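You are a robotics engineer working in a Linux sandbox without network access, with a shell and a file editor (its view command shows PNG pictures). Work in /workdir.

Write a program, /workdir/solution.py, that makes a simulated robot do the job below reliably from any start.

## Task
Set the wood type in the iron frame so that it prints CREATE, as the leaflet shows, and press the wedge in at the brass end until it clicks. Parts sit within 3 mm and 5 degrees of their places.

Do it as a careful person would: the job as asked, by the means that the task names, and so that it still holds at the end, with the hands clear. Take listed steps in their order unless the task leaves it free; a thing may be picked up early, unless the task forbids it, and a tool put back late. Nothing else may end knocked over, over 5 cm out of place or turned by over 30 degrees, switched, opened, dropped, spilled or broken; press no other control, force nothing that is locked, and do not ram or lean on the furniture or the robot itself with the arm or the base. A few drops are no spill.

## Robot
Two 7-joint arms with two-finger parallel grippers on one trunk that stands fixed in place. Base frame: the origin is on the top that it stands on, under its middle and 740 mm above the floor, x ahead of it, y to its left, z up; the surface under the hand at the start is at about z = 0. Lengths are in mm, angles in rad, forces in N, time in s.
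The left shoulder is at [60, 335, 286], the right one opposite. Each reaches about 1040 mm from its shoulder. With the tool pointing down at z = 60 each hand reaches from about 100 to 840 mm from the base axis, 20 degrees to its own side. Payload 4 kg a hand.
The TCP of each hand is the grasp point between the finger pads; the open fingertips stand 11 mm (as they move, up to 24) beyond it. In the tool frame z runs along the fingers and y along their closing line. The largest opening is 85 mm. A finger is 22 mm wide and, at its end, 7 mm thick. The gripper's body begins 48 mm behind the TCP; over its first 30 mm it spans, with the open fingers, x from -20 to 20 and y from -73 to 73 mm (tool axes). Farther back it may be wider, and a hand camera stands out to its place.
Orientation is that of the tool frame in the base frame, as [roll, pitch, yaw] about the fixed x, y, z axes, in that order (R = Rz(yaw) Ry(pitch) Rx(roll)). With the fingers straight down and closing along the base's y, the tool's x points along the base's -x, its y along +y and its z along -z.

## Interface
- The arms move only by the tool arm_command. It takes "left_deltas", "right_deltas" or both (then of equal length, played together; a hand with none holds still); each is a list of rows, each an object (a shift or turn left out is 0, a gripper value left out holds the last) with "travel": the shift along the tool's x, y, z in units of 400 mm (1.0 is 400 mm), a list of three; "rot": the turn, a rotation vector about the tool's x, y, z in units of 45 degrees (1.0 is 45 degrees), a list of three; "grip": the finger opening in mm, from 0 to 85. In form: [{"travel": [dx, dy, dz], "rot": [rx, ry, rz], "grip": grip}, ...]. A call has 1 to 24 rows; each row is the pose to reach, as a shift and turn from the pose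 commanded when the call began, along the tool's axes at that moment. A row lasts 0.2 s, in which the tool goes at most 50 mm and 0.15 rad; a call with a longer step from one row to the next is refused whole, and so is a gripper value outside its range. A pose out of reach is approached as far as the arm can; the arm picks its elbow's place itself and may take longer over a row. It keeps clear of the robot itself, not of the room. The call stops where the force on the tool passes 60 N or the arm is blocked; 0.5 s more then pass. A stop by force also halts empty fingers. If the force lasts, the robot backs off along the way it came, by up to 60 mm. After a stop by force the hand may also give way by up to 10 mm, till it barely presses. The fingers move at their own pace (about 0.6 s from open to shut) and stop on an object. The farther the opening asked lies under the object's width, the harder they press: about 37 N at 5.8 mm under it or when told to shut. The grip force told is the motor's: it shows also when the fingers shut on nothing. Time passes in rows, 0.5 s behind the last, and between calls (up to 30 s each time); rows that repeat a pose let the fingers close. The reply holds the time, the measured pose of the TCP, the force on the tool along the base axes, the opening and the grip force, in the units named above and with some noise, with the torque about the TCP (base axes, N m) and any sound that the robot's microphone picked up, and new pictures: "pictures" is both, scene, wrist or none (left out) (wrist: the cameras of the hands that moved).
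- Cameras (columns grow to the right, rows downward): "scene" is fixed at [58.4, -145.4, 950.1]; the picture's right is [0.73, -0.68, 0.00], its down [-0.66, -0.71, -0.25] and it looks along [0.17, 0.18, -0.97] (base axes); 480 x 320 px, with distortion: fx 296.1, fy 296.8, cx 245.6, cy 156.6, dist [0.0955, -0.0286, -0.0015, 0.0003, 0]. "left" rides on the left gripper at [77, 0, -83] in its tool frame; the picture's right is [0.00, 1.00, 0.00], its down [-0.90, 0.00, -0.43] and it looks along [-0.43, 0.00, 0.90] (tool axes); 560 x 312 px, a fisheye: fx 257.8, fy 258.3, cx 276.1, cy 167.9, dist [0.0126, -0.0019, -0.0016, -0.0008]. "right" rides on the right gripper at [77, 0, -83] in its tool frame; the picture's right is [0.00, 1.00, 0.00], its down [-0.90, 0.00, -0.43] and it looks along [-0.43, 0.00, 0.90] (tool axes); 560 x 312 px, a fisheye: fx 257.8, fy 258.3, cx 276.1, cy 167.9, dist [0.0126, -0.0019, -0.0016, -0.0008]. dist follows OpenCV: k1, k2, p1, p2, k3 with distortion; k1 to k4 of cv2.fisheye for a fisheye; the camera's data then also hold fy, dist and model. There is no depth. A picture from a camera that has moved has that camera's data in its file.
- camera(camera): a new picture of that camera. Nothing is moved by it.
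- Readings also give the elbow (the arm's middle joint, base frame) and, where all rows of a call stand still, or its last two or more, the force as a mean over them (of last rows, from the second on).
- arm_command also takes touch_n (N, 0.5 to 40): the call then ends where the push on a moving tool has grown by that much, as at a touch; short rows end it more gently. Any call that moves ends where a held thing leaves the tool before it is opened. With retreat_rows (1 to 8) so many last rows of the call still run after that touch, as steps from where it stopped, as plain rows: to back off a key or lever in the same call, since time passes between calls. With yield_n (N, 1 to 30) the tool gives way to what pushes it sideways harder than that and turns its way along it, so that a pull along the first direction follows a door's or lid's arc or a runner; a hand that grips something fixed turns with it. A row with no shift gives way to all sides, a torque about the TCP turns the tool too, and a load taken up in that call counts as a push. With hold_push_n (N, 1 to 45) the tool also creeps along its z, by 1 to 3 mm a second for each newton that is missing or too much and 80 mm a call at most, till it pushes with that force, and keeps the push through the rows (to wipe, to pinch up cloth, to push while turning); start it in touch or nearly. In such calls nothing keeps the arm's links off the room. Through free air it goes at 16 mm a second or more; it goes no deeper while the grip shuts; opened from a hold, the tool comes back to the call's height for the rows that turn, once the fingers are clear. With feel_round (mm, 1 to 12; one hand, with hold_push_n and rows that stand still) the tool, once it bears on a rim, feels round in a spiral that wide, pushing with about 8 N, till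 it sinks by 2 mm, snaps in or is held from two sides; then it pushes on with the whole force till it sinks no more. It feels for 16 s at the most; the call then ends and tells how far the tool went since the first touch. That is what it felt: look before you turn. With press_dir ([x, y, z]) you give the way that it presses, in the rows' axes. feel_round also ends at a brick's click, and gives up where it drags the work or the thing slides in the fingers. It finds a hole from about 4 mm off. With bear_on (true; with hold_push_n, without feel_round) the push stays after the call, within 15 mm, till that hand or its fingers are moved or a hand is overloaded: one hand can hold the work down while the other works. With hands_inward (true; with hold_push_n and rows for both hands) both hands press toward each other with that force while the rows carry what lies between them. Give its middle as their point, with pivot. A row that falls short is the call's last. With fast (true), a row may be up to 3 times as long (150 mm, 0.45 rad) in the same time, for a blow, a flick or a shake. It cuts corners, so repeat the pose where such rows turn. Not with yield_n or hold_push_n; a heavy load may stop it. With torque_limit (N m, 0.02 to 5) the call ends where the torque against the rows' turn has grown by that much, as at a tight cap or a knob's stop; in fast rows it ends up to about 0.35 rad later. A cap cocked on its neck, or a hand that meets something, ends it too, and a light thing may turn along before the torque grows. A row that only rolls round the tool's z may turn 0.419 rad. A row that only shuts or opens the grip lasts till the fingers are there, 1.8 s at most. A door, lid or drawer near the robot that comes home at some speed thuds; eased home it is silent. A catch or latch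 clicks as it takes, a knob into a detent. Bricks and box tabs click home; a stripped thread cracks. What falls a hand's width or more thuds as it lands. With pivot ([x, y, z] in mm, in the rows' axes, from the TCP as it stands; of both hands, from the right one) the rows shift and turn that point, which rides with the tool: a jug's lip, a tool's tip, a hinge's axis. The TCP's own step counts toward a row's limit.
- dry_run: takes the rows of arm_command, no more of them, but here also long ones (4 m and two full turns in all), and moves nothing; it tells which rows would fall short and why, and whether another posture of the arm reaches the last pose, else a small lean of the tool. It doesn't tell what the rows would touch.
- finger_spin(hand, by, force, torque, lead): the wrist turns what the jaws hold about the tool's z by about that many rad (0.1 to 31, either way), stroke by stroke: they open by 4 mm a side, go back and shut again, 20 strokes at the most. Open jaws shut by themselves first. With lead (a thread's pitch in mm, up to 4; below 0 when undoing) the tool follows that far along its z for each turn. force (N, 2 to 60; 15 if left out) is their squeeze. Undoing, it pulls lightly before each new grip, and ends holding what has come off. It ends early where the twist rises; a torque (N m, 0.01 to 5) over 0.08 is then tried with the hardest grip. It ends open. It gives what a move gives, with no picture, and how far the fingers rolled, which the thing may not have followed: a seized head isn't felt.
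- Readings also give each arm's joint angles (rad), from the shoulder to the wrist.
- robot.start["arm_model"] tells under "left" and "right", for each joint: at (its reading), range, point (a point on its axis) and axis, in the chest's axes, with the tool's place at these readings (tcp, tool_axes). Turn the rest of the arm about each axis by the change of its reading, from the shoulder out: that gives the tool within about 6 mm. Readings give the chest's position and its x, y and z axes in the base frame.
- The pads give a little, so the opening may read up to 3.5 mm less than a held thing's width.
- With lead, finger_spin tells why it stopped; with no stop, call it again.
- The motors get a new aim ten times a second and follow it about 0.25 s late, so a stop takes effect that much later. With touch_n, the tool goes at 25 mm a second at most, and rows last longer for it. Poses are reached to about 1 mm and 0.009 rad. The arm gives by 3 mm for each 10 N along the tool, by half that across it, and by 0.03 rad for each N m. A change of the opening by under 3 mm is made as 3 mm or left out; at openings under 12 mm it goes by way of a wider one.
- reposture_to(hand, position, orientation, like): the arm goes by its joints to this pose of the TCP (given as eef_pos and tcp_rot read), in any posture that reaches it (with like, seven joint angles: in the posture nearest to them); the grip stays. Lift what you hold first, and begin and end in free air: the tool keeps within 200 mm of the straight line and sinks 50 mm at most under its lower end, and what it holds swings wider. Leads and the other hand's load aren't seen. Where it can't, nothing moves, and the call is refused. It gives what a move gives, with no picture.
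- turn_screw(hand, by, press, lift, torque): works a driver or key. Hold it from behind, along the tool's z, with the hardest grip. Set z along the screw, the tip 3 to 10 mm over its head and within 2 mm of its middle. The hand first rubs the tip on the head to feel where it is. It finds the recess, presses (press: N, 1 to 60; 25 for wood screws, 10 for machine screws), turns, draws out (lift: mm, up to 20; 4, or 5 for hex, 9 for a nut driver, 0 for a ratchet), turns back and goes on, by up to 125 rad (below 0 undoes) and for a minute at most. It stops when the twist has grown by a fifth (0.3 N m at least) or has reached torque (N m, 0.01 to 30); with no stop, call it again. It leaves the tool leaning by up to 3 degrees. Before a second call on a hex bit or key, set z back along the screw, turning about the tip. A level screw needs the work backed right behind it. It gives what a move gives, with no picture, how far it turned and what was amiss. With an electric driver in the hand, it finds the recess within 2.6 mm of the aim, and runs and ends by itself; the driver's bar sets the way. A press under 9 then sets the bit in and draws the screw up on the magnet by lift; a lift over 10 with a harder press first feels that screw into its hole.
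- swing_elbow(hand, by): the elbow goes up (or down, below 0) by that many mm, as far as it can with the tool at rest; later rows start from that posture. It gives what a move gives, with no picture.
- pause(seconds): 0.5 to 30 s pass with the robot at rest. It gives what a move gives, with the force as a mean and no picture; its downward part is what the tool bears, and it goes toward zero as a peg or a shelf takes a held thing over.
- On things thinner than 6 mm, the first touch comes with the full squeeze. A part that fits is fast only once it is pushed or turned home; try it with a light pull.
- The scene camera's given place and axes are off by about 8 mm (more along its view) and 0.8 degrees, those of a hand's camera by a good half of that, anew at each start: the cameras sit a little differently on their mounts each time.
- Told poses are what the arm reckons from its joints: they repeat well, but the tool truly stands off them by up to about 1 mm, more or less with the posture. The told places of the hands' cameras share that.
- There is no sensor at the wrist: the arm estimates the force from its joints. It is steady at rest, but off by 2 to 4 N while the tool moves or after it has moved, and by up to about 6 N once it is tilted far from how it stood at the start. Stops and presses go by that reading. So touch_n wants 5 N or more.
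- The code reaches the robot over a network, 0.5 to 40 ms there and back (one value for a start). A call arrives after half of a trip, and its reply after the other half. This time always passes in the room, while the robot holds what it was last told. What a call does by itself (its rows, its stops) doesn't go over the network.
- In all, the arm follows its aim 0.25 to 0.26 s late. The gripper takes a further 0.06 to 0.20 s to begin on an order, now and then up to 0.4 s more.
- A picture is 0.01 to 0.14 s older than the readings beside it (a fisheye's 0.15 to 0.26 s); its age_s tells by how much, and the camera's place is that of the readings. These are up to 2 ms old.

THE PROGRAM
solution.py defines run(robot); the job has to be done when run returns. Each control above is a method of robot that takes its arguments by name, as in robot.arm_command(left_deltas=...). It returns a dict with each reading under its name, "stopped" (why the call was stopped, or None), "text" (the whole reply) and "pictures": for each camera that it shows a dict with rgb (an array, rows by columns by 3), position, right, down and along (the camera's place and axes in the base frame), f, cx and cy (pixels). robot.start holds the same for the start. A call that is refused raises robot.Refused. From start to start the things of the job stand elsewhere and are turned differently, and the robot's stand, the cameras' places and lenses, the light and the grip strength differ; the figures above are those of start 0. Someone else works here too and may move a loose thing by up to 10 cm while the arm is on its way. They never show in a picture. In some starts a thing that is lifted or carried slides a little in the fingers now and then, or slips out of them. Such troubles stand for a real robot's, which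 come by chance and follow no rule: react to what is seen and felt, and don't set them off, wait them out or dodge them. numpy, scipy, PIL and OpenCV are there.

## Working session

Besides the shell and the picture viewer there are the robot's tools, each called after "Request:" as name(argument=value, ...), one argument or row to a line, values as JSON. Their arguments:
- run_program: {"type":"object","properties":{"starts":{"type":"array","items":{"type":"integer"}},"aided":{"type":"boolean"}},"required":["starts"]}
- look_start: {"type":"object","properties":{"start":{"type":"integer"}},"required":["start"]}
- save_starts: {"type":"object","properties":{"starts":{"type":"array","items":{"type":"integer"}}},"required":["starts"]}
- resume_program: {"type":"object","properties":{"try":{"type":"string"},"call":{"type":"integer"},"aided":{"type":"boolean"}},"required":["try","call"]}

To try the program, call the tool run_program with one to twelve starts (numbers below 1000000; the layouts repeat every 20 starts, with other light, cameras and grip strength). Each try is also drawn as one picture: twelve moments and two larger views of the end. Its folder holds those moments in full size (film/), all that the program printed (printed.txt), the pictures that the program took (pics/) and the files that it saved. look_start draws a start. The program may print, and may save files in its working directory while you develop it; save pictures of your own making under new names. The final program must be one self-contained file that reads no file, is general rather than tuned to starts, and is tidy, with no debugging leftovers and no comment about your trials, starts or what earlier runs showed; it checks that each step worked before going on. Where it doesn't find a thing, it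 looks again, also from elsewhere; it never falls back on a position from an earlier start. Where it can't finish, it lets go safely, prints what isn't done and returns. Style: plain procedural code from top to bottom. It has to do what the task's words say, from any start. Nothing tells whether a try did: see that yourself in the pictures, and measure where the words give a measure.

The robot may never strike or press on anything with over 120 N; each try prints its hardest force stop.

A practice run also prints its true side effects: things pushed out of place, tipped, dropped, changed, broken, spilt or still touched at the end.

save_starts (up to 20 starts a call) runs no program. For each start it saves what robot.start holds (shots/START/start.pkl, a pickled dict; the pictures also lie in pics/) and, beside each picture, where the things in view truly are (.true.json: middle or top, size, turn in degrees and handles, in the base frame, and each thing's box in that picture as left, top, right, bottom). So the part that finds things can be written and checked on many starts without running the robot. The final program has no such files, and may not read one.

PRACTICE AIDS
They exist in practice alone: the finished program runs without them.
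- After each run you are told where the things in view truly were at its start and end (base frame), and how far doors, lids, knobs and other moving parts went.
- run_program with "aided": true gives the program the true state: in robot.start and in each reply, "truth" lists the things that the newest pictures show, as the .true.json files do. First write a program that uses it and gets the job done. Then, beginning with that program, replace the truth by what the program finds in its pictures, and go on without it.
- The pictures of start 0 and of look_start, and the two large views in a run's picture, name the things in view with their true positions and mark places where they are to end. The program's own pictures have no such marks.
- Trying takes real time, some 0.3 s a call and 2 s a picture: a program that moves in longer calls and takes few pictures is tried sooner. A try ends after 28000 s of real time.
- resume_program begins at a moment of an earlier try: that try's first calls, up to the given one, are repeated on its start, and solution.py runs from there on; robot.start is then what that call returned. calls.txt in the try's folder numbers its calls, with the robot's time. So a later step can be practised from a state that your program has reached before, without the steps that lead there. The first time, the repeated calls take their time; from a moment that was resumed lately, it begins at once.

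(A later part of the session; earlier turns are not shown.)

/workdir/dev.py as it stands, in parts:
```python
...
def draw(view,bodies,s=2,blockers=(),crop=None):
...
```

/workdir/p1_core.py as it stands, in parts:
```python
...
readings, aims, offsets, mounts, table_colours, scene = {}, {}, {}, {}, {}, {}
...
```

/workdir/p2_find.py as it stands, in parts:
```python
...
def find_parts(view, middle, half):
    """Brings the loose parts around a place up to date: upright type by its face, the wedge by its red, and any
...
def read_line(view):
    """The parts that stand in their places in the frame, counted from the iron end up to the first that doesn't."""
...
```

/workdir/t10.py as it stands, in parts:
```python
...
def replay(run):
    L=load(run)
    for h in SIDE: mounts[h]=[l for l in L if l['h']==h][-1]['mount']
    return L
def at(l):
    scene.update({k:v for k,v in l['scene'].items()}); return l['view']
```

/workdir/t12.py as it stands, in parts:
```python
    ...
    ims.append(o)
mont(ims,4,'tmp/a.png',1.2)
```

```bash
cd /workdir && cat p4_job.py; cat shim.py; cat mk.sh
```

```text
# ---------------------------------------------------------------- looking round

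def survey(robot):
    """Finds the trays and the leaflet from high above each side, and returns the pictures."""
    views, scene['trays'] = [], []
    for hand in SIDE:
        rise(robot, hand, 330)
        for aside in (170, 240, 310):
            move(robot, hand, [300, aside * SIDE[hand], 330, SIDE[hand] * PI / 2, 0], grip=85)
            views.append(look(robot, hand))
            tray = find_tray(views[-1])
            if tray:
                scene['trays'].append(dict(tray, view=views[-1]))
                break
    scene['leaflet'] = find_leaflet(views)
    return views


def locate_frame(robot):
    """Looks for the frame from high up, from one side after another."""
    for place, yaw in itertools.product(([290, 40], [290, 150], [290, -70]), (PI / 2, -PI / 2)):
        view = look_at(robot, np.array([*place, 0]), 270, [yaw, yaw + 0.4, yaw - 0.4])
        frame = view and find_frame(view)
        if frame:
            place_frame(frame)
            return True
    return False


def calibrate(robot, hand):
    """Fits the mount of a hand's camera, and the frame with it, to pictures of the frame from its four sides."""
    frame, views = scene['frame'], []
    yaws = [yaw_of(frame) + k * PI / 2 for k in range(4)]
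    for k in sorted(range(4), key=lambda k: SIDE[hand] * (yaws[k] - bearing(hand, frame['pos'])) % (2 * PI)):
        for ahead, height in [(0, 110)] if k % 2 else [(45, 55), (-65, 55)]:
            views.append(look_at(robot, frame['pos'] + ahead * heading(yaws[k]), height, yaws[k] + np.array([0, 0.4, -0.4]), [hand]))
    views, fits = [view for view in views if view], []
    if len(views) < 4:
        return None
    for shift in itertools.product((0, -6, 6), (0, -6, 6), (0,)):
        mounts[hand] = np.zeros(6)
        fit = fit_body(dict(frame, pos=frame['pos'] + shift), views, [10, 10, 0, 0, 0, 0.1], [24, 16, 10, 6, 4, 3, 3], calibrate=True)
        fits.append(dict(fit, mount=mounts[hand]))
        if fit['match'] > 0.9:
            break
    best = max(fits, key=lambda fit: fit['match'])
    mounts[hand] = best['mount'] * (best['match'] > 0.75)
    return best if best['match'] > 0.75 else None


def get_bearings(robot):
    """Finds the frame and calibrates both cameras. Each arm reckons its place a little off: the first one's counts."""
    views, first = survey(robot), None
    for hand in SIDE:
        frame = calibrate(robot, hand) if first else None
        for _ in range(3):
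            frame = frame or (locate_frame(robot) and calibrate(robot, hand))
        if not frame:
            return False
        if first and np.linalg.norm(first['pos'] - frame['pos']) < 5:
            offsets[hand] = first['pos'] - frame['pos']
            aims[hand]['pos'] += offsets[hand]
        else:
            first = scene['frame'] = frame
    scene['trays'] = [find_tray(tray['view']) or tray for tray in scene['trays']]
    scene['leaflet'] = find_leaflet(views)
    return True


def check_line(robot):
    """Looks at the frame and reads what stands in it, and what lies on and around it."""
    for attempt in range(3):
        yaw = yaw_of(scene['frame']) + PI / 2
        view = look_at(robot, scene['frame']['pos'], 110, yaw + np.roll([0, PI, 0.5, PI + 0.5, -0.5, PI - 0.5], -attempt))
        if view:
            frame = fit_body(scene['frame'], [view], [6, 6, 0, 0, 0, 0.06], [16, 10, 6, 3, 2, 2], blockers=scene['line'])
            if frame['match'] > 0.55:
                place_frame(frame)
                scene['line'] = read_line(view)
                scene['parts'] = [part for part in scene['parts']
                                  if all(np.linalg.norm(part['pos'] - seated['pos']) > 10 for seated in scene['line'])]
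                find_parts(view, frame['pos'], 150)
                return True
        locate_frame(robot)
    return False


def search(robot, name):
    """Looks over the trays and the top around them, from ever other sides, until the part or a stray shows."""
    places = [tray['pos'] for tray in scene['trays']] + [np.array([x, y, 0]) for y in (40, 300, -240, 480, -420) for x in (220, 380)]
    for yaw, place in itertools.product((PI / 2, -PI / 2), places):
        yaw *= np.sign(place[1])
        view = look_at(robot, place, 190, yaw + np.array([0, 0.6, -0.6, PI / 2, -PI / 2]))
        if view and any(part['name'] in (name, 'stray') for part in find_parts(view, place, 190)):
            return


def examine(robot, part, name):
    """Works out from all round how a part lies, taking it for the named one unless its face tells otherwise.

    The result's 'face' is the side that belongs on top.
    """
    place, views = part['pos'], []
    for yaw in np.arange(4) * PI / 2 + scene['luck'].uniform(0, PI / 2):
        views.append(look_at(robot, place, 75, yaw + np.array([0, 0.4, -0.4])))
    views = [view for view in views if view]
    if len(views) < 2:
        return None
    read = name != 'wedge' and read_together(place, views)
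    if read:
        return dict(fit_body(read, views, [1.5, 1.5, 2, 0.15, 0.15, 0.05], [5, 3, 2]), face=UP)
    near = [body for body in (scene['frame'], *scene['line'], *scene['parts']) if body is not part
            and np.all(np.abs(to_own(body, place))[:2] < body['size'][:2] / 2 + 12)]
    body = fit_lying(name, place, views, (0, 12, 23) if near else (0,))
    if body['match'] < 0.42:
        return None
    if name == 'wedge':
        return dict(body, face=UP * np.sign(body['rot'][2, 2] + 1e-9))
    sides = [sign * axis for axis in np.eye(3)[[2, 0]] for sign in (1, -1)]
    for side in sides:
        outward = body['rot'] @ side
        if max(ink_on(view, body, side) for view in views) < 0.25 and abs(outward[2]) < 0.75:
            yaw = math.atan2(-outward[1], -outward[0])
            view = look_at(robot, body['pos'] - 25 * heading(yaw), 60, yaw + np.array([0, 0.4, -0.4, 0.8, -0.8]))
            views += [view] if view else []
        if max(ink_on(view, body, side) for view in views) > 0.25:
            return dict(body, face=side)
    return dict(body, face=min(sides, key=lambda side: body['rot'][2] @ side))


# ---------------------------------------------------------------- planning a grasp

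def forget(part):
    scene['parts'] = [other for other in scene['parts'] if other is not part]


def carry_height():
    return max([31, *map(top_of, scene['parts'])]) + 20


def grasp_of(part, axis, flip, lean, shift=0.0):
    """A stance that takes the part across one of its axes, as deep as there is room, and the opening to come with."""
    closing, width = part['rot'][:, axis], part['size'][axis]
    stance = np.array([*to_base(part, [shift, 0, 0]), math.atan2(closing[1], closing[0]) - PI / 2 + flip, lean])
    along = tool_at(stance)['rot'][:, 2]
    for gap, depth in itertools.product((width + 16, width + 7), (2.5, 1, -1, -3, -5)):
        tried = np.array([*(stance[:3] + depth * along), *stance[3:]])
        if not obstructed(to_base(tool_at(tried), hand_shape(gap)), part):
            return tried, gap
    return None, None


def plan_setting(robot, part):
    """The best way to take an upright part straight to its place, held towards the brass end to spare its neighbour."""
    slot, options = slot_of(len(scene['line'])), []
    variants = [part, turned_round(part)] if part['name'] in ('flower', 'wedge') else [part]
    forget(part)
    for body, flip, lean in itertools.product(variants, (0, PI), (0, 0.12, -0.12)):
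        grasp, gap = grasp_of(body, 1, flip, lean, -max(0, 13.5 - part['size'][0] / 2))
        if grasp is not None:
            held = relative_to(tool_at(grasp), body)
            goal = stance_holding(held, seated_at(part['name'], slot), 0)
            way = [at_height(grasp, grasp[2] + 51), grasp, at_height(grasp, carry_height()), at_height(goal, carry_height()), goal]
            cost = 8 * abs(lean) + (slot if flip else -slot) / 150 + scene['luck'].uniform(0, scene['setbacks'])
            options += [(cost, hand, way, (held, gap)) for hand in SIDE]
    scene['parts'].append(part)
    return choose(robot, options)


def free_spots(part):
    """Level places with room around them, nearest first."""
    ring = level_grid([0, 0, 2.5], (48, 48), 8).reshape(-1, 3)
    spots = sorted(level_grid([310, 30, 0], (100, 400), 20).reshape(-1, 3), key=lambda spot: np.linalg.norm(spot - part['pos']))
    chosen = []
    for spot in spots:
        spot[2] = floor_under(spot)
        if all(np.linalg.norm(spot - other) > 45 for other in chosen) and not obstructed(spot + ring, part):
            chosen.append(spot)
    return chosen[:14]


def plan_moving(robot, part):
    """The best way to set a part down flat on a free place, turning its face upwards as far as one grasp can."""
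    turnings = []
    for axis, flip, lean in itertools.product(range(3), (0, PI), (0, 0.15, -0.17, -0.44)):
        grasp, gap = grasp_of(part, axis, flip, lean) if abs(part['rot'][2, axis]) < 0.6 else (None, None)
        for new_lean in (0, 0.15, -0.17, -0.44, 0.45, 0.8, 1.05) if grasp is not None else ():
            held = relative_to(tool_at(grasp), part)
            upward = carried_by(tool_at(np.array([*grasp[:4], new_lean])), held)['rot'][2]
            level, raised = np.abs(upward).max(), round(1 - upward @ part['face'] * 0.8 / np.abs(upward).max())
            if level > 0.88:
                cost = 4 * raised + 6 * (1 - level) + abs(lean) + abs(new_lean) / 2 + 6 * abs(part['rot'][2, axis])
                turnings.append((cost, grasp, gap, held, new_lean, np.abs(upward) @ part['size'] / 2))
    turnings.sort(key=lambda turning: turning[0])
    options, spots, height = [], free_spots(part), carry_height() + 20
    for cost, grasp, gap, held, lean, half_height in turnings[:6] + [t for t in turnings[6:] if abs(t[4]) < 0.2][:8]:
        for spot, hand, swing in itertools.product(spots, SIDE, (0, -0.3, 0.3) if lean > 0.5 else (0, -1.5, 1.5)):
            goal = np.array([0, 0, 0, bearing(hand, spot) + PI + swing, lean])
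            goal[:3] = spot + half_height * UP - carried_by(tool_at(goal), held)['pos']
            if strain(hand, goal + [0, 0, 0, 2 * PI * min(SIDE[hand], 0), 0]) < math.inf and not obstructed(
                    to_base(tool_at(goal), hand_shape(gap)) + 2 * UP, part):
                way = [at_height(grasp, grasp[2] + 51), grasp, at_height(grasp, height), at_height(goal, height), goal]
                extra = np.linalg.norm(spot - part['pos']) / 400 + abs(swing) / 5 + scene['luck'].uniform(0, 0.3 + scene['setbacks'])
                options.append((cost + extra, hand, way, (held, gap)))
    return choose(robot, sorted(options, key=lambda option: option[0])[:600], tries=40)


# ---------------------------------------------------------------- handling the parts

def holds(hand, held):
    return abs(opening(hand) - np.abs(held['rot'][1]) @ held['size']) < 4.5


def let_go(robot, hand, gap):
    set_grip(robot, hand, gap)
    rise(robot, hand, carry_height() + 20)


def pick(robot, hand, way, held, gap, part):
    """Checks from just above that the part is still there, and lifts it. Returns the stance that took it."""
    rise(robot, hand, carry_height() + 10)
    if not move(robot, hand, at_height(way[0], max(way[0][2], carry_height() + 10)), grip=gap):
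        return None
    view, expected = look(robot, hand), carried_by(tool_at(way[1]), held)
    if part['name'] != 'wedge' and expected['rot'][2] @ part['face'] > 0.97 and part['face'][2] == 1:
        seen = read_block(view, expected['pos'], 10, [part['name']], yaw_of(expected) + np.radians(np.arange(-12, 13, 3)))
        there = seen['score'] > LEGIBLE
        seen = fit_body(seen, [view], [1, 1, 0, 0, 0, 0.03], [3, 2, 2])
    else:
        seen = fit_body(expected, [view], [2, 2, 0, 0, 0, 0.03], [6, 4, 2, 2])
        there = seen['match'] > 0.5 * part['match']
    if not there:
        return None
    grasp = np.array([*to_base(seen, to_own(expected, way[1][:3])), *way[1][3:]])
    grasp[3] += Rotation.from_matrix(seen['rot'] @ expected['rot'].T).as_rotvec()[2]
    if move(robot, hand, at_height(grasp, grasp[2] + 25), step=15, touch_n=12) and move(robot, hand, grasp, step=3, touch_n=10):
        set_grip(robot, hand, gap - 28)
        if holds(hand, held):
            forget(part)
            move(robot, hand, at_height(grasp, way[2][2]), step=12)
            return grasp
    let_go(robot, hand, gap)
    return None


def put_down(robot, hand, held, gap, goal):
    """Carries the part over a place, lowers it until it bears, and lets go."""
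    if move(robot, hand, at_height(goal, stance_now(hand)[2]), step=25) and holds(hand, held):
        if move(robot, hand, at_height(goal, goal[2] + 8), step=5, touch_n=8):
            move(robot, hand, at_height(goal, goal[2] - 1), step=1, touch_n=5)
    if holds(hand, held):
        rise(robot, hand, stance_now(hand)[2] + 1.1)
    let_go(robot, hand, gap)


def seat(robot, hand, held):
    """Lowers the held part into the frame a little short of its place, slides it home and lets go."""
    index, name, yaw = len(scene['line']), held['name'], stance_now(hand)[3]
    slot = slot_of(index)
    clearance = 5 + (slot_of(index - 1) - to_own(scene['frame'], scene['line'][-1]['pos'])[0] if index else 0)

    def stance(along, aside, foot):
        body = seated_at(name, along)
        goal = stance_holding(held, dict(body, pos=to_base(body, [0, aside, foot - POCKET_FLOOR])), yaw)
        return at_height(goal, max(goal[2], RIM + 1.5 + 11 * abs(goal[4])))

    above = corners_of(carried_by(aims[hand], held))[:, 2].min()
    for aside in (0, 0.8, -0.8, 1.6, -1.6):
        if not (move(robot, hand, stance(slot - clearance, 0, above), step=25) and holds(hand, held)):
            return False
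        view = look(robot, hand)
        part = fit_body(carried_by(view['tool'], held), [dict(view, opening=view['opening'] + 8)], [3, 1.5, 0, 0, 0, 0],
                        [9, 6, 4, 3, 2], axes=view['tool']['rot'])
        frame = fit_body(scene['frame'], [view], [1.5, 3, 0, 0, 0, 0.02], [10, 6, 4, 2, 2], axes=scene['frame']['rot'],
                         blockers=[part, *scene['line']])
        if frame['match'] < 0.5 or not holds(hand, held):
            return False
        place_frame(frame)
        held = dict(held, pos=relative_to(view['tool'], part)['pos']) if part['match'] > 0.3 else held
        along = slot - clearance
        lowered = move(robot, hand, stance(along, aside, 36), step=10) and move(robot, hand, stance(along, aside, RIM + 5), step=3, touch_n=8)
        if lowered and name == 'wedge':
            move(robot, hand, stance(slot + 2, aside, RIM + 5), step=1, touch_n=6)
            along = to_own(scene['frame'], carried_by(tool_now(hand), held)['pos'])[0] - 1
            move(robot, hand, stance(along, aside, RIM + 5), step=1)
        if lowered and holds(hand, held):
            move(robot, hand, stance(along, aside, POCKET_FLOOR + 3.5), step=1.5, touch_n=8)
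        if not holds(hand, held):
            return False
        foot = corners_of(carried_by(tool_now(hand), held))[:, 2].min()
        if foot < RIM - 3:
            if name != 'wedge':
                move(robot, hand, stance(slot + 0.7, aside, max(foot, POCKET_FLOOR + 3.5)), step=1.2, touch_n=8)
            let_go(robot, hand, 42)
            scene['line'].append(seated_at(name, slot))
            return True
        rise(robot, hand, stance(along, 0, above)[2], step=10)
        clearance += 1
    return False


def look_again(robot, place):
    view = look_at(robot, place, 150, scene['luck'].uniform(0, PI / 2) + np.arange(4) * PI / 2)
    if view:
        find_parts(view, place, 170)


def next_part(robot, name):
    """What lies in the frame out of turn comes first, then the named part, then a stray; what has failed before, later."""
    def rank(part):
        along, aside, _ = to_own(scene['frame'], part['pos'])
        order = along / 300 + 0.7 * (part['name'] != 'stray') if abs(along) < 108 and abs(aside) < 36 else (
            {name: 1.5, 'stray': 2.5}.get(part['name'], math.inf))
        return order + 1.2 * sum(np.linalg.norm(part['pos'] - place) < 20 for place in scene['failed'])

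    if min(map(rank, scene['parts']), default=math.inf) > 4.5:
        search(robot, name)
    return min((part for part in scene['parts'] if rank(part) < math.inf), key=rank, default=None)


def advance(robot):
    """One step towards the next part of the line: sets it, or rights it, or clears its way. Tells whether it went well."""
    name = LINE[len(scene['line'])]
    found = next_part(robot, name)
    if found is None:
        return False
    scene['failed'].append(found['pos'])
    if found['name'] in ('stray', 'wedge') or scene['setbacks']:
        part = examine(robot, found, name if found['name'] == 'stray' else found['name'])
    else:
        part = dict(found, face=UP)
    forget(found)
    if part is None:
        look_again(robot, found['pos'])
        return False
    if part['face'][2] < 0:
        part = dict(part, rot=part['rot'] @ turn([0, PI, 0]), face=UP)
    upright = part['face'][2] == 1 and part['rot'][2, 2] > 0.99
    if upright:
        standing = floor_under(part['pos']) + 10.5
        part = dict(part, rot=turn(UP * yaw_of(part)),
                    pos=np.array([*part['pos'][:2], standing]) if abs(part['pos'][2] - standing) < 4 else part['pos'])
    scene['parts'].append(part)
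    setting = upright and part['name'] == name and plan_setting(robot, part)
    plan = setting or plan_moving(robot, part)
    if not plan:
        return False
    hand, way, (held, gap) = plan
    grasp = pick(robot, hand, way, held, gap, part)
    done = False
    if grasp is not None:
        scene['failed'].pop()
    if grasp is not None and holds(hand, held):
        done = setting and move(robot, hand, way[3], step=25) and seat(robot, hand, held)
        if not done and holds(hand, held):
            put_down(robot, hand, held, gap, grasp if setting else way[4])
            done = not setting
    forget(part)
    place = stance_now(hand)[:3]
    let_go(robot, hand, max(gap, opening(hand)))
    count = len(scene['line'])
    if not (done and setting):
        look_again(robot, place)
    return check_line(robot) and done and len(scene['line']) >= count


def press_wedge(robot):
    """Presses the wedge down with shut fingers, held clear of the flower, until it clicks."""
    wedge = scene['line'][-1]
    place = to_base(wedge, [-6, 0, 0])[:2]
    chosen = choose(robot, [(0, hand, [np.array([*place, height, yaw_of(wedge) + flip, 0]) for height in (60, 28)], None)
                            for hand in SIDE for flip in (0, PI)])
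    if chosen is None:
        return False
    hand, way, _ = chosen
    if not (move(robot, hand, way[0], grip=0) and move(robot, hand, at_height(way[0], 34), step=4, touch_n=8)):
        rise(robot, hand, 70)
        return False
    sounds.clear()
    for force in (25, 36, 45):
        reply = note(robot.arm_command(**{hand + '_deltas': [{}] * 20}, hold_push_n=force))
        sounds.append(str(reply.get('heard') or ''))
        if any(sounds):
            break
    aim_at_reading(hand, way[0][3])
    rise(robot, hand, 70, step=8)
    return any(word in sound for sound in sounds for word in ('snap', 'click'))


# ---------------------------------------------------------------- the job

def set_type(robot):
    """Does the job and returns what is left undone, if anything."""
    if not get_bearings(robot):
        return 'the frame was not found, so no type is set'
    for tray in scene['trays']:
        view = look_at(robot, tray['pos'], 190, np.sign(tray['pos'][1]) * np.array([PI / 2, 2.2, 1, PI, 0]))
        if view:
            find_parts(view, tray['pos'], 190)
    for _ in range(40):
        if len(scene['line']) < len(LINE):
            went_well = advance(robot)
        else:
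            went_well = press_wedge(robot)
            if check_line(robot) and went_well and len(scene['line']) == len(LINE):
                return None
            if len(scene['line']) == len(LINE) and scene['setbacks'] % 2:
                scene['parts'].append(scene['line'].pop())
        scene['setbacks'] = 0 if went_well else scene['setbacks'] + 1
        if scene['setbacks'] > 7:
            break
        if scene['setbacks'] > 1:
            for hand in SIDE:
                park(robot, hand)
    missing = LINE[len(scene['line']):]
    return 'not set: ' + ', '.join(missing) if missing else 'the wedge has not clicked'


def run(robot):
    note(robot.start)
    parked.clear()
    table_colours.clear()
    scene.update(frame=None, line=[], parts=[], failed=[], setbacks=0, luck=np.random.default_rng(0))
    for hand in SIDE:
        offsets[hand], mounts[hand] = np.zeros(3), np.zeros(6)
        aim_at_reading(hand, 0)
    try:
        undone = set_type(robot)
    except robot.Refused as refusal:
        undone = f'the robot refused a move ({refusal})'
    for hand in SIDE:
        park(robot, hand)
    print(f'Not done: {undone}.' if undone else 'CREATE is set and the wedge has clicked.')


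import pickle, sys, inspect, time
WIDE={'left':0,'right':0}; LOG=[]; TRUTH=[None]
NAMES={'iron type frame':'frame','flower block':'flower','red wedge':'wedge',**{f'letter {c.lower()} block':c for c in 'CREATNK'}}
class Spy:
    def __init__(s,r): s.r=r; s.truth=None; s.n=0
    def __getattr__(s,n):
        f=getattr(s.r,n)
        if n in('start','Refused'): return f
        def g(**k):
            out=f(**k); s.n+=1
            if out.get('truth') and n=='camera': s.truth=TRUTH[0]=out['truth']
            if n=='camera':
                h=k['camera']; t=tool_now(h)
                LOG.append(dict(tag='/'.join(x.function for x in inspect.stack(0)[2:6] if x.function!='w'),h=h,pic=out['pictures'][h],pose=(t['pos'],t['rot']),truth=out.get('truth'),grip=opening(h),J=readings[h+'_joint angles'],elbow=readings[h+'_elbow'],mount=mounts[h].copy(),offset=offsets[h].copy(),call=s.n,scene={k:scene.get(k) for k in('frame','leaflet')}|{k:[{a:b for a,b in p.items() if a!='view'} for p in scene.get(k,[])] for k in ('line','parts','trays')}))
            for a in SIDE:
                if out.get(a+'_elbow'): WIDE[a]=max(WIDE[a],out[a+'_elbow'][1]*SIDE[a])
            if n=='swing_elbow': print('    swing',k['hand'][0],readings[k['hand']+'_elbow'],'->',out.get(k['hand']+'_elbow'),np.subtract(out.get(k['hand']+'_eef_pos'),readings[k['hand']+'_eef_pos']))
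            if n=='reposture_to': print('    REPOSTURE',k['hand'],out.get('stopped'))
            if n=='dry_run':
                d=out.get('left hand would fall short') or out.get('right hand would fall short')
                if d: print('    dry:',list(k)[0][0],d[:110])
            elif out.get('stopped') or out.get('heard') or 'hold_push_n' in k:
                h=[a for a in SIDE if a+'_deltas' in k or k.get('hand')==a]
                print('    >#%d'%s.n,[x.function for x in inspect.stack(0)[1:4] if x.function not in('w','move')][0],h[0][0] if h else '',str(out.get('stopped')).split(': ',1)[-1][:50],out.get('heard') or '',*[out.get(a+'_eef_pos') for a in h],*[out.get(a+'_wrist_force') for a in h],k.get('hold_push_n',''))
                if 'blocked' in str(out.get('stopped')): print('      BLOCKED',out['stopped'],[(out.get(a+'_elbow'),out.get(a+'_joint angles')) for a in h])
            return out
        return g
def brief(x):
    if isinstance(x,dict) and 'size' in x:
        t='%s(%.1f %.1f %.1f %.0f°%s%s%s)'%(x['name'],*x['pos'],math.degrees(yaw_of(x)),' up%s'%x['rot'][2].round(2).tolist() if x['rot'][2,2]<.999 else '',' m%.2f'%x['match'] if 'match' in x else '',' s%.2f'%x['score'] if 'score' in x else '')
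        return t+(' face%s'%x['face'] if 'face' in x else '')
    if isinstance(x,tuple) and len(x)==3: return '%s %s -> %s gap %d'%(x[0],x[1][1],x[1][-1],x[2][1])
    if isinstance(x,list): return ' '.join(map(brief,x))
    return str(x)
def spy_on(name):
    f=globals()[name]
    def w(*a,**k):
        if name=='advance': print('STEP #%d'%a[0].n,LINE[len(scene['line'])],'pic',len(LOG),'setbacks',scene['setbacks'])
        r=f(*a,**k)
        if name=='fit_body':
            if inspect.stack(0)[1].function in('seat','pick','check_line'): print('     fit',inspect.stack(0)[1].function,r['name'],to_own(a[0],r['pos'])[:2],'%.1f° m%.2f'%(math.degrees(wrap(yaw_of(r)-yaw_of(a[0]))),r['match']))
        elif name=='read_line': print('  line',' '.join('%s%+.0f'%(p['name'][0],to_own(scene['frame'],p['pos'])[0]-slot_of(i)) for i,p in enumerate(r)))
        elif name!='find_parts' or r: print('  '+name,brief(r))
        return r
    globals()[name]=w
for _n in 'advance calibrate locate_frame examine plan_setting plan_moving pick seat press_wedge find_parts read_line fit_body search'.split(): spy_on(_n)
_run=run
def run(robot):
    np.set_printoptions(precision=1,suppress=True,linewidth=200)
    try: _run(Spy(robot))
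    except Exception:
        import traceback; print(traceback.format_exc()); raise
    finally:
        pickle.dump(LOG,open('log.pkl','wb')); print('pictures',len(LOG),'cpu',round(time.process_time()),'widest elbow',WIDE); print('.'*1450)
cat p1_core.py p2_find.py p3_motion.py p4_job.py $@ > solution.py && python -m pyflakes solution.py 2>/dev/null | head; python -c "import solution"; wc -l solution.py
```

```bash
cd /workdir && grep -v swing runs/011_start0/printed.txt | cut -c1-220 | head -90
```

```text
  locate_frame True
  calibrate frame(238.7 -22.5 9.0 -19° m0.91 s0.86)
    dry: r row 7, 8 (row 7: the arm would meet the robot's body; short by 0.0 mm and 0.227 rad; another posture of the ar
  calibrate frame(238.9 -23.7 9.0 -20° m0.90 s0.86)
  find_parts K(233.7 365.1 16.5 -95° s0.91) A(239.4 223.4 16.5 -80° s0.91) R(319.2 230.4 16.5 -95° s0.92) flower(314.3 302.9 16.5 -70° s0.92) E(232.8 295.4 16.5 5° s0.88)
  find_parts N(214.1 -296.5 16.5 -85° s0.86) E(220.1 -226.9 16.5 -105° s0.86) T(300.7 -161.5 16.5 80° s0.90) C(222.9 -154.8 16.5 -90° s0.88) wedge(299.2 -235.1 16.5 0°)
STEP #102 C pic 17 setbacks 0
  plan_setting right [ 222.9 -153.3   14.    -1.6    0. ] -> [311.7 -48.3  16.   -0.3  -0. ] gap 48
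     fit pick C [0.5 0.1] 0.1° m0.81
  pick [ 222.9 -153.7   14.    -1.5    0. ]
     fit seat C [0.3 0.3] 0.0° m0.69
     fit seat frame [ 0.  -0.2] -0.3° m0.90
  seat True
     fit check_line frame [ 0.2 -0.1] 0.1° m0.83
  line C+0
  advance True
STEP #126 R pic 20 setbacks 0
  plan_setting right [319.3 230.9  14.   -1.7   0. ] -> [289.  -40.8  16.   -0.3  -0. ] gap 48
     fit pick R [0. 0.] -0.5° m0.90
  pick [320.4 231.8  14.   -1.7   0. ]
    >#135 advance r the held thing left the tool; the commanded pose i  [309.1, 125.4, 74.8] [-1.1, 1.4, 0.4] 
  find_parts stray(333.0 259.7 16.5 0°)
     fit check_line frame [-0.  -0.1] 0.0° m0.85
  line C-0
  advance False
STEP #145 R pic 23 setbacks 1
  examine R(334.6 254.8 22.2 12° up[0.0, 1.0, -0.01] m0.79) face[0. 0. 1.]
  plan_moving left [334.6 254.8  19.7   0.2   0. ] -> [270.  110.   13.7   2.3   0. ] gap 37
     fit pick R [-0.8  0. ] 0.8° m0.91
  pick [333.8 254.8  19.7   0.2   0. ]
    >#201 put_down l the force on the tool changed by as much as was as  [270.4, 110.2, 37.6] [0.4, -0.5, 0.7] 
  find_parts A(239.7 223.8 16.5 -85° s0.91) stray(271.3 113.1 10.5 0°)
     fit check_line frame [-0.   0.3] 0.2° m0.80
  line C-1
  advance True
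STEP #213 R pic 31 setbacks 0
  examine R(269.4 110.2 16.4 134° up[0.01, 1.0, 0.0] m0.74) face[0. 0. 1.]
  plan_moving right [269.4 110.2  13.9  -0.8   0. ] -> [270.  110.   13.6  -2.    0. ] gap 37
     fit pick R [-0.1  0. ] 0.8° m0.80
  pick [269.8 110.4  13.9  -0.8   0. ]
    >#250 put_down r the force on the tool changed by as much as was as  [270.9, 109.3, 52.7] [-1.0, -2.5, 0.7] 
  find_parts A(239.5 223.8 16.5 -85° s0.92) stray(270.2 110.7 10.5 0°)
     fit check_line frame [-0.2  0.2] 0.0° m0.83
  line C-1
  find_parts stray(264.6 101.1 10.5 0°)
  advance True
STEP #273 R pic 38 setbacks 0
  examine R(267.7 107.9 16.1 64° up[0.0, 1.0, 0.01] m0.76) face[0. 0. 1.]
  plan_moving right [267.7 107.9  13.6  -0.4   0. ] -> [270.  110.   13.7  -2.    0. ] gap 42
     fit pick R [0.2 0. ] 0.2° m0.78
  pick [267.7 108.1  13.6  -0.4   0. ]
  find_parts A(240.7 224.7 16.5 -85° s0.88) stray(265.8 109.5 10.5 0°)
     fit check_line frame [ 0.2 -0.3] -0.2° m0.84
  line C+0
  advance True
STEP #322 R pic 45 setbacks 0
  examine R(268.6 108.6 16.8 155° up[-0.0, 1.0, -0.03] m0.73) face[-0. -0. -1.]
  plan_moving left [268.6 108.6  14.3   1.1   0. ] -> [310.   70.   13.9   2.3   0. ] gap 42
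     fit pick R [-0.2 -0. ] -0.3° m0.64
    >#384 pick l the held thing left the tool; the commanded pose i  [268.6, 107.6, 97.1] [-0.4, 0.1, 1.0] 
  pick [268.1 108.   14.3   1.1   0. ]
  find_parts A(239.4 223.3 16.5 -85° s0.90) stray(275.7 101.7 10.5 0°)
     fit check_line frame [-0.1  0.2] 0.3° m0.77
  line C+0
  find_parts stray(278.8 108.5 10.5 0°)
  advance False
STEP #393 R pic 54 setbacks 1
  examine R(276.1 97.6 16.3 155° up[-0.0, 1.0, 0.08] m0.64) face[-0. -0. -1.]
  plan_moving left [276.1  97.6  13.8   1.1   0. ] -> [209.8  90.4  15.6   2.1  -0.2] gap 42
     fit pick R [-0.1  0. ] -0.9° m0.66
  pick [276.   97.4  13.8   1.1   0. ]
  find_parts A(239.0 223.8 16.5 -85° s0.89) stray(209.2 97.0 10.5 0°)
     fit check_line frame [-0.1  0.1] -0.0° m0.84
  line C-1
  advance True
STEP #461 R pic 63 setbacks 0
  examine R(208.7 92.6 16.0 32° up[-0.0, 1.0, -0.01] m0.75) face[0. 0. 1.]
  plan_moving left [208.7  92.6  13.5   2.1   0. ] -> [210.   90.   13.6   2.1   0. ] gap 42
     fit pick R [0.2 0. ] 0.3° m0.82
  pick [209.   92.4  13.5   2.1   0. ]
  find_parts stray(211.9 92.9 10.5 0°)
     fit check_line frame [ 0.1 -0.3] -0.0° m0.84
  line C-1
  advance True
STEP #523 R pic 71 setbacks 0
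  examine R(209.7 90.3 16.2 32° up[-0.0, 1.0, 0.01] m0.64) face[0. 0. 1.]
  plan_moving left [209.7  90.3  13.7   2.1   0. ] -> [210.   90.   13.6   2.1   0. ] gap 42
     fit pick R [-0.2 -0. ] -0.8° m0.76
  pick [209.6  90.1  13.7   2.1   0. ]
  find_parts A(239.5 223.8 16.5 -85° s0.90) stray(210.5 94.7 10.5 0°)
```

```bash
cd /workdir && grep -v swing runs/011_start5/printed.txt | cut -c1-220 | tail -90
```

```text
  advance True
STEP #125 R pic 20 setbacks 0
  plan_setting left [351.1 278.5  14.    4.5   0. ] -> [266.6  85.2  16.    2.4  -0. ] gap 48
     fit pick R [-0.5 -0.4] -0.6° m0.93
  pick [350.6 278.2  14.    4.4   0. ]
     fit seat R [2.2 0.2] 0.0° m0.60
     fit seat frame [0.  0.1] -0.2° m0.96
  seat True
     fit check_line frame [-0.3 -0.6] 0.0° m0.90
  line C-0 R-0
  advance True
STEP #157 E pic 23 setbacks 0
  plan_setting right [ 278.7 -221.2   14.    -1.9    0. ] -> [286.6  67.8  16.   -3.9  -0. ] gap 48
     fit pick E [ 0.  -0.3] -0.1° m0.88
  pick [ 279.3 -221.4   14.    -1.9    0. ]
     fit seat E [-0.4  0.5] 0.0° m0.67
     fit seat frame [0.4 0.2] 0.0° m0.96
  seat True
     fit check_line frame [-0.4 -0.1] 0.0° m0.84
  line C-0 R-0 E-1
  advance True
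STEP #189 A pic 26 setbacks 0
  plan_setting right [270.9 284.2  14.   -1.6   0. ] -> [302.8  52.8  16.   -3.9  -0. ] gap 48
     fit pick A [ 0.3 -0.2] -1.8° m0.89
  pick [270.7 284.4  14.   -1.6   0. ]
     fit seat A [0.6 0.6] 0.0° m0.75
     fit seat frame [0.3 0.2] 0.1° m0.81
  seat True
     fit check_line frame [-0.5 -0.2] -0.1° m0.82
  line C+0 R-0 E-0 A-0
  advance True
STEP #212 T pic 29 setbacks 0
  plan_setting right [ 363.3 -166.    14.    -1.8    0. ] -> [323.   34.4  16.   -0.7  -0. ] gap 48
     fit pick T [ 0.6 -0.1] -0.7° m0.77
  pick [ 363.2 -166.4   14.    -1.8    0. ]
     fit seat T [0.4 0.8] 0.0° m0.64
     fit seat frame [ 0.8 -0. ] 0.0° m0.93
  seat True
     fit check_line frame [-0.   0.3] 0.1° m0.83
  line C-0 R-0 E-1 A-0 T-1
  advance True
STEP #237 E pic 32 setbacks 0
  plan_setting left [273.9 356.4  14.    3.1  -0.1] -> [340.4  18.4  16.   -0.7  -0.1] gap 48
     fit pick E [ 0.1 -0.5] 1.4° m0.87
  pick [273.9 356.   14.    3.   -0.1]
     fit seat E [ 0.9 -0.4] 0.0° m0.78
     fit seat frame [-0.  -0.3] -0.1° m0.96
  seat True
     fit check_line frame [-0.5 -0.2] 0.1° m0.89
  line C-0 R+0 E-1 A+0 T-1 E-2
  advance True
STEP #270 flower pic 35 setbacks 0
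  plan_setting left [358.4 352.2  14.    1.7   0. ] -> [357.3   3.8  16.   -0.7  -0. ] gap 48
     fit pick flower [-0.3  0.1] 1.7° m0.91
  pick [357.5 352.4  14.    1.7   0. ]
     fit seat flower [ 1.5 -0.5] 0.0° m0.81
     fit seat frame [-0.   0.1] -0.0° m0.97
  seat True
     fit check_line frame [0.4 0.1] 0.0° m0.89
  line C-0 R+0 E-1 A+0 T-1 E-1 f-0
  find_parts stray(373.3 -11.9 18.5 0°)
  advance True
STEP #297 wedge pic 38 setbacks 0
  examine None
  find_parts stray(373.3 -11.0 18.5 0°)
  advance False
STEP #325 wedge pic 43 setbacks 1
  examine None
  find_parts stray(373.0 -10.7 18.5 0°)
  advance False
STEP #368 wedge pic 48 setbacks 2
  examine wedge(355.2 -236.9 15.3 90° m0.76) face[0. 0. 1.]
    dry: r row 7, 8, 9, 12, 13, 14 (row 7: joint 6, 7 at its end (1 is at the shoulder); short by 1.0 mm and 0.768 rad; a
  plan_setting left [ 355.2 -230.4   14.     1.6    0. ] -> [371.7  -9.6  16.   -0.7  -0. ] gap 47
     fit pick wedge [-0.7 -0.2] 0.2° m0.72
  pick [ 355.  -229.7   14.     1.6    0. ]
     fit seat wedge [ 1.  -0.6] 0.0° m0.53
     fit seat frame [-0.  -0.2] 0.0° m0.97
    >#417 seat l the force on the tool changed by as much as was as  [372.0, -10.2, 54.7] [4.0, -5.1, 0.2] 
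  seat True
     fit check_line frame [-0.1  0.1] 0.0° m0.89
  line C+0 R+0 E-1 A+0 T-1 E-1 f-1 w-0
  advance True
    >#430 press_wedge l None snap [371.8, -9.7, 52.2] [-3.7, 1.8, 25.0] 25
  press_wedge True
     fit check_line frame [ 0.  -0.3] 0.1° m0.83
  line C-0 R-0 E-1 A+0 T-1 E-1 f-1 w-0
CREATE is set and the wedge has clicked.
pictures 56 cpu 52 widest elbow {'left': 443.1, 'right': 452.9}
............................................................................................................................................................................................................................
```

```bash
cd /workdir && cat t10.py; echo ------; cat t6.py; echo ------; cat dev.py; echo -----; cat mont.py; ls runs runs/011_start0
```

```text
exec(open('t6.py').read())
def replay(run):
    L=load(run)
    for h in SIDE: mounts[h]=[l for l in L if l['h']==h][-1]['mount']
    return L
def at(l):
    scene.update({k:v for k,v in l['scene'].items()}); return l['view']
------
exec(open('p1_core.py').read()); exec(open('p2_find.py').read()); exec(open('dev.py').read())
def setup(L):
    T=sum([l['truth'] for l in L],[]); f0=[b for l in L for b in truths(l) if b['name']=='frame'][0]; f0['pos'][2]=9; scene['frame']=f0; scene['line']=[]; scene['parts']=[]
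    scene['trays']=[make_body('tray',t['centre'],turn(UP*math.radians(t['yaw']))) for t in {t['name']:t for t in T if 'tray' in t['name']}.values()]
    scene['leaflet']=([0],[[t for t in T if 'leaflet' in t['name']][0]['centre'][0]-100])
def show(l,P):
    o=''
    for p in P:
        b=min(truths(l),key=lambda b:np.linalg.norm((b['pos']-p['pos'])[:2])); e=(p['pos']-b['pos'])[:2]; a=math.degrees(wrap(yaw_of(p)-yaw_of(b)))
        good=b['name']==p['name'] and np.abs(e).max()<3.5 and (abs(a)<6 or p['name'] in('wedge','flower')) and b['tilt']<10
        o+=' %s%.0f'%(p['name'][0],p.get('score',0)*100) if good else ' [%s!=%s/%d (%.0f %.0f %.0f° %.2f)]'%(p['name'],b['name'],b['tilt'],*e,a,p.get('score',0))
    return o
if sys.argv[0]=='t6.py':
  for run in sorted(glob.glob(sys.argv[1])):
    L=calibrated(run); setup(L); o=run[9:16]
    for l in L:
        if 'tray' in l['tag'] or 'lost' in l['tag']: o+=' |'+show(l,find_parts(l['view'],l['pose'][0],170))
        if 'close' in l['tag']: o+=' |'+show(l,find_parts(l['view'],l['pose'][0],50))
        if 'odd' in l['tag']: o+=' |'+show(l,find_parts(l['view'],l['pose'][0],70))
    print(o)
------
import pickle,sys,time,glob
from mont import mont
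def load(path):
    L=pickle.load(open(path,'rb')); table_colours.clear(); mounts.update({h:np.zeros(6) for h in SIDE}); offsets.update({h:np.zeros(3) for h in SIDE})
    for l in L: offsets[l['h']]=l.get('offset',np.zeros(3)); l['view']=make_view(l['h'],l['pic'],{'pos':l['pose'][0],'rot':l['pose'][1]},l['grip'])
    return L
NAMES={'iron type frame':'frame','flower block':'flower','red wedge':'wedge',**{f'letter {c.lower()} block':c for c in 'CREATNK'}}
def truths(l):
    out=[]
    for t in l['truth'] or []:
        if t['name'] in NAMES:
            n=NAMES[t['name']]; p=np.array(t['centre'],float)
            if n not in('frame','wedge') and t['tilt']<10: p[2]-=.5
            b=make_body(n,p,turn(UP*math.radians(t['yaw']))); b['tilt']=t['tilt']; b['z']=t['foot_top_z']; out.append(b)
    return out
def draw(view,bodies,s=2,blockers=(),crop=None):
    im=np.ascontiguousarray(cv2.resize(np.clip(view['rgb']*table_colours[view['hand']],0,255).astype(np.uint8),None,fx=s,fy=s,interpolation=cv2.INTER_CUBIC))
    for b in bodies:
        own,w,o=box_edges(b,eye_of(view)); P=to_base(b,own); ok=in_sight(view,P,blockers)
        for (u,v),k in zip(project(view,P),ok):
            cv2.circle(im,(int((u+.5)*s*16-8),int((v+.5)*s*16-8)),12,(0,255,0) if k else (255,0,255),-1,cv2.LINE_AA,4)
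    if crop is not None:
        u,v=project(view,bodies[0]['pos'])*s; im=cv2.getRectSubPix(im,(crop*s,crop*s),(float(u),float(v)))
    return im
np.set_printoptions(precision=2,suppress=True,linewidth=200)
def calibrated(run):
    """load + calibrate both hands from the truth's frame (cached)"""
    import os
    L=load(run); c=run.replace('log.pkl','mounts.pkl')
    if os.path.exists(c): mounts.update(pickle.load(open(c,'rb'))); return L
    rng=np.random.default_rng(0)
    for h in SIDE:
        V=[l for l in L if l['h']==h and 'calib' in l['tag']]; f0=[b for b in truths(V[0]) if b['name']=='frame'][0]; f0['pos'][2]=9; res=[]
        for k in range(5):
            mounts[h]=np.zeros(6); g=dict(f0,pos=f0['pos']+[*rng.normal(0,3,2),0])
            f=fit_body(g,[l['view'] for l in V],[10,10,0,0,0,.1],[24,16,10,6,4,3,3],calibrate=True); res.append((f['match'],k,mounts[h].copy()))
        mounts[h]=max(res)[2]
    pickle.dump(dict(mounts),open(c,'wb')); return L
-----
import cv2,numpy as np,pickle,sys
def mont(ims,cols,out,s=1):
    ims=[cv2.resize(i,None,fx=s,fy=s,interpolation=cv2.INTER_CUBIC) for i in ims]
    while len(ims)%cols: ims.append(ims[0]*0)
    cv2.imwrite(out,np.vstack([np.hstack(ims[r:r+cols]) for r in range(0,len(ims),cols)])[:,:,::-1])
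runs:
002_start1
003_start0
004_start0
005_start0
006_start1
006_start12
006_start17
006_start2
006_start3
006_start7
007_start4
007_start9
008_start10
008_start11
008_start12
008_start13
008_start14
008_start5
008_start6
008_start8
009_start0
009_start5
010_start0
011_start0
011_start5

runs/011_start0:
calls.txt
film
film.png
log.pkl
pics
printed.txt
solution.py
```

```bash
cd /workdir && cat > t13.py <<'E'
exec(open('t10.py').read()); exec(open('p3_motion.py').read()); exec(open('p4_job.py').read())
L=replay('runs/011_start5/log.pkl')
for i,l in enumerate(L[34:48],34): print(i,l['tag'],l['h'])
l=L[37]; v=at(l)
scene['line']=read_line(v); print([p['name'] for p in scene['line']])
P=find_parts(v,scene['frame']['pos'],150); print(P)
im=draw(v,P+scene['line'][-1:],s=3)
cv2.imwrite('tmp/a.png',im[:,:,::-1])
E
python t13.py
```

```text
34 look_at/check_line/advance left
35 pick/advance left
36 seat/advance left
37 look_at/check_line/advance left
38 look_at/examine/advance left
39 look_at/examine/advance left
40 look_at/examine/advance left
41 look_at/examine/advance right
42 look_at/look_again/advance right
43 look_at/examine/advance left
44 look_at/examine/advance left
45 look_at/examine/advance right
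46 look_at/examine/advance right
47 look_at/look_again/advance right
['C', 'R', 'E', 'A', 'T', 'E', 'flower']
[{'name': 'stray', 'size': array([30., 30., 24.]), 'pos': array([379.02, -13.37,  10.5 ]), 'rot': array([[1., 0., 0.],
       [0., 1., 0.],
       [0., 0., 1.]]), 'depth': np.float32(3.3038816)}]
```

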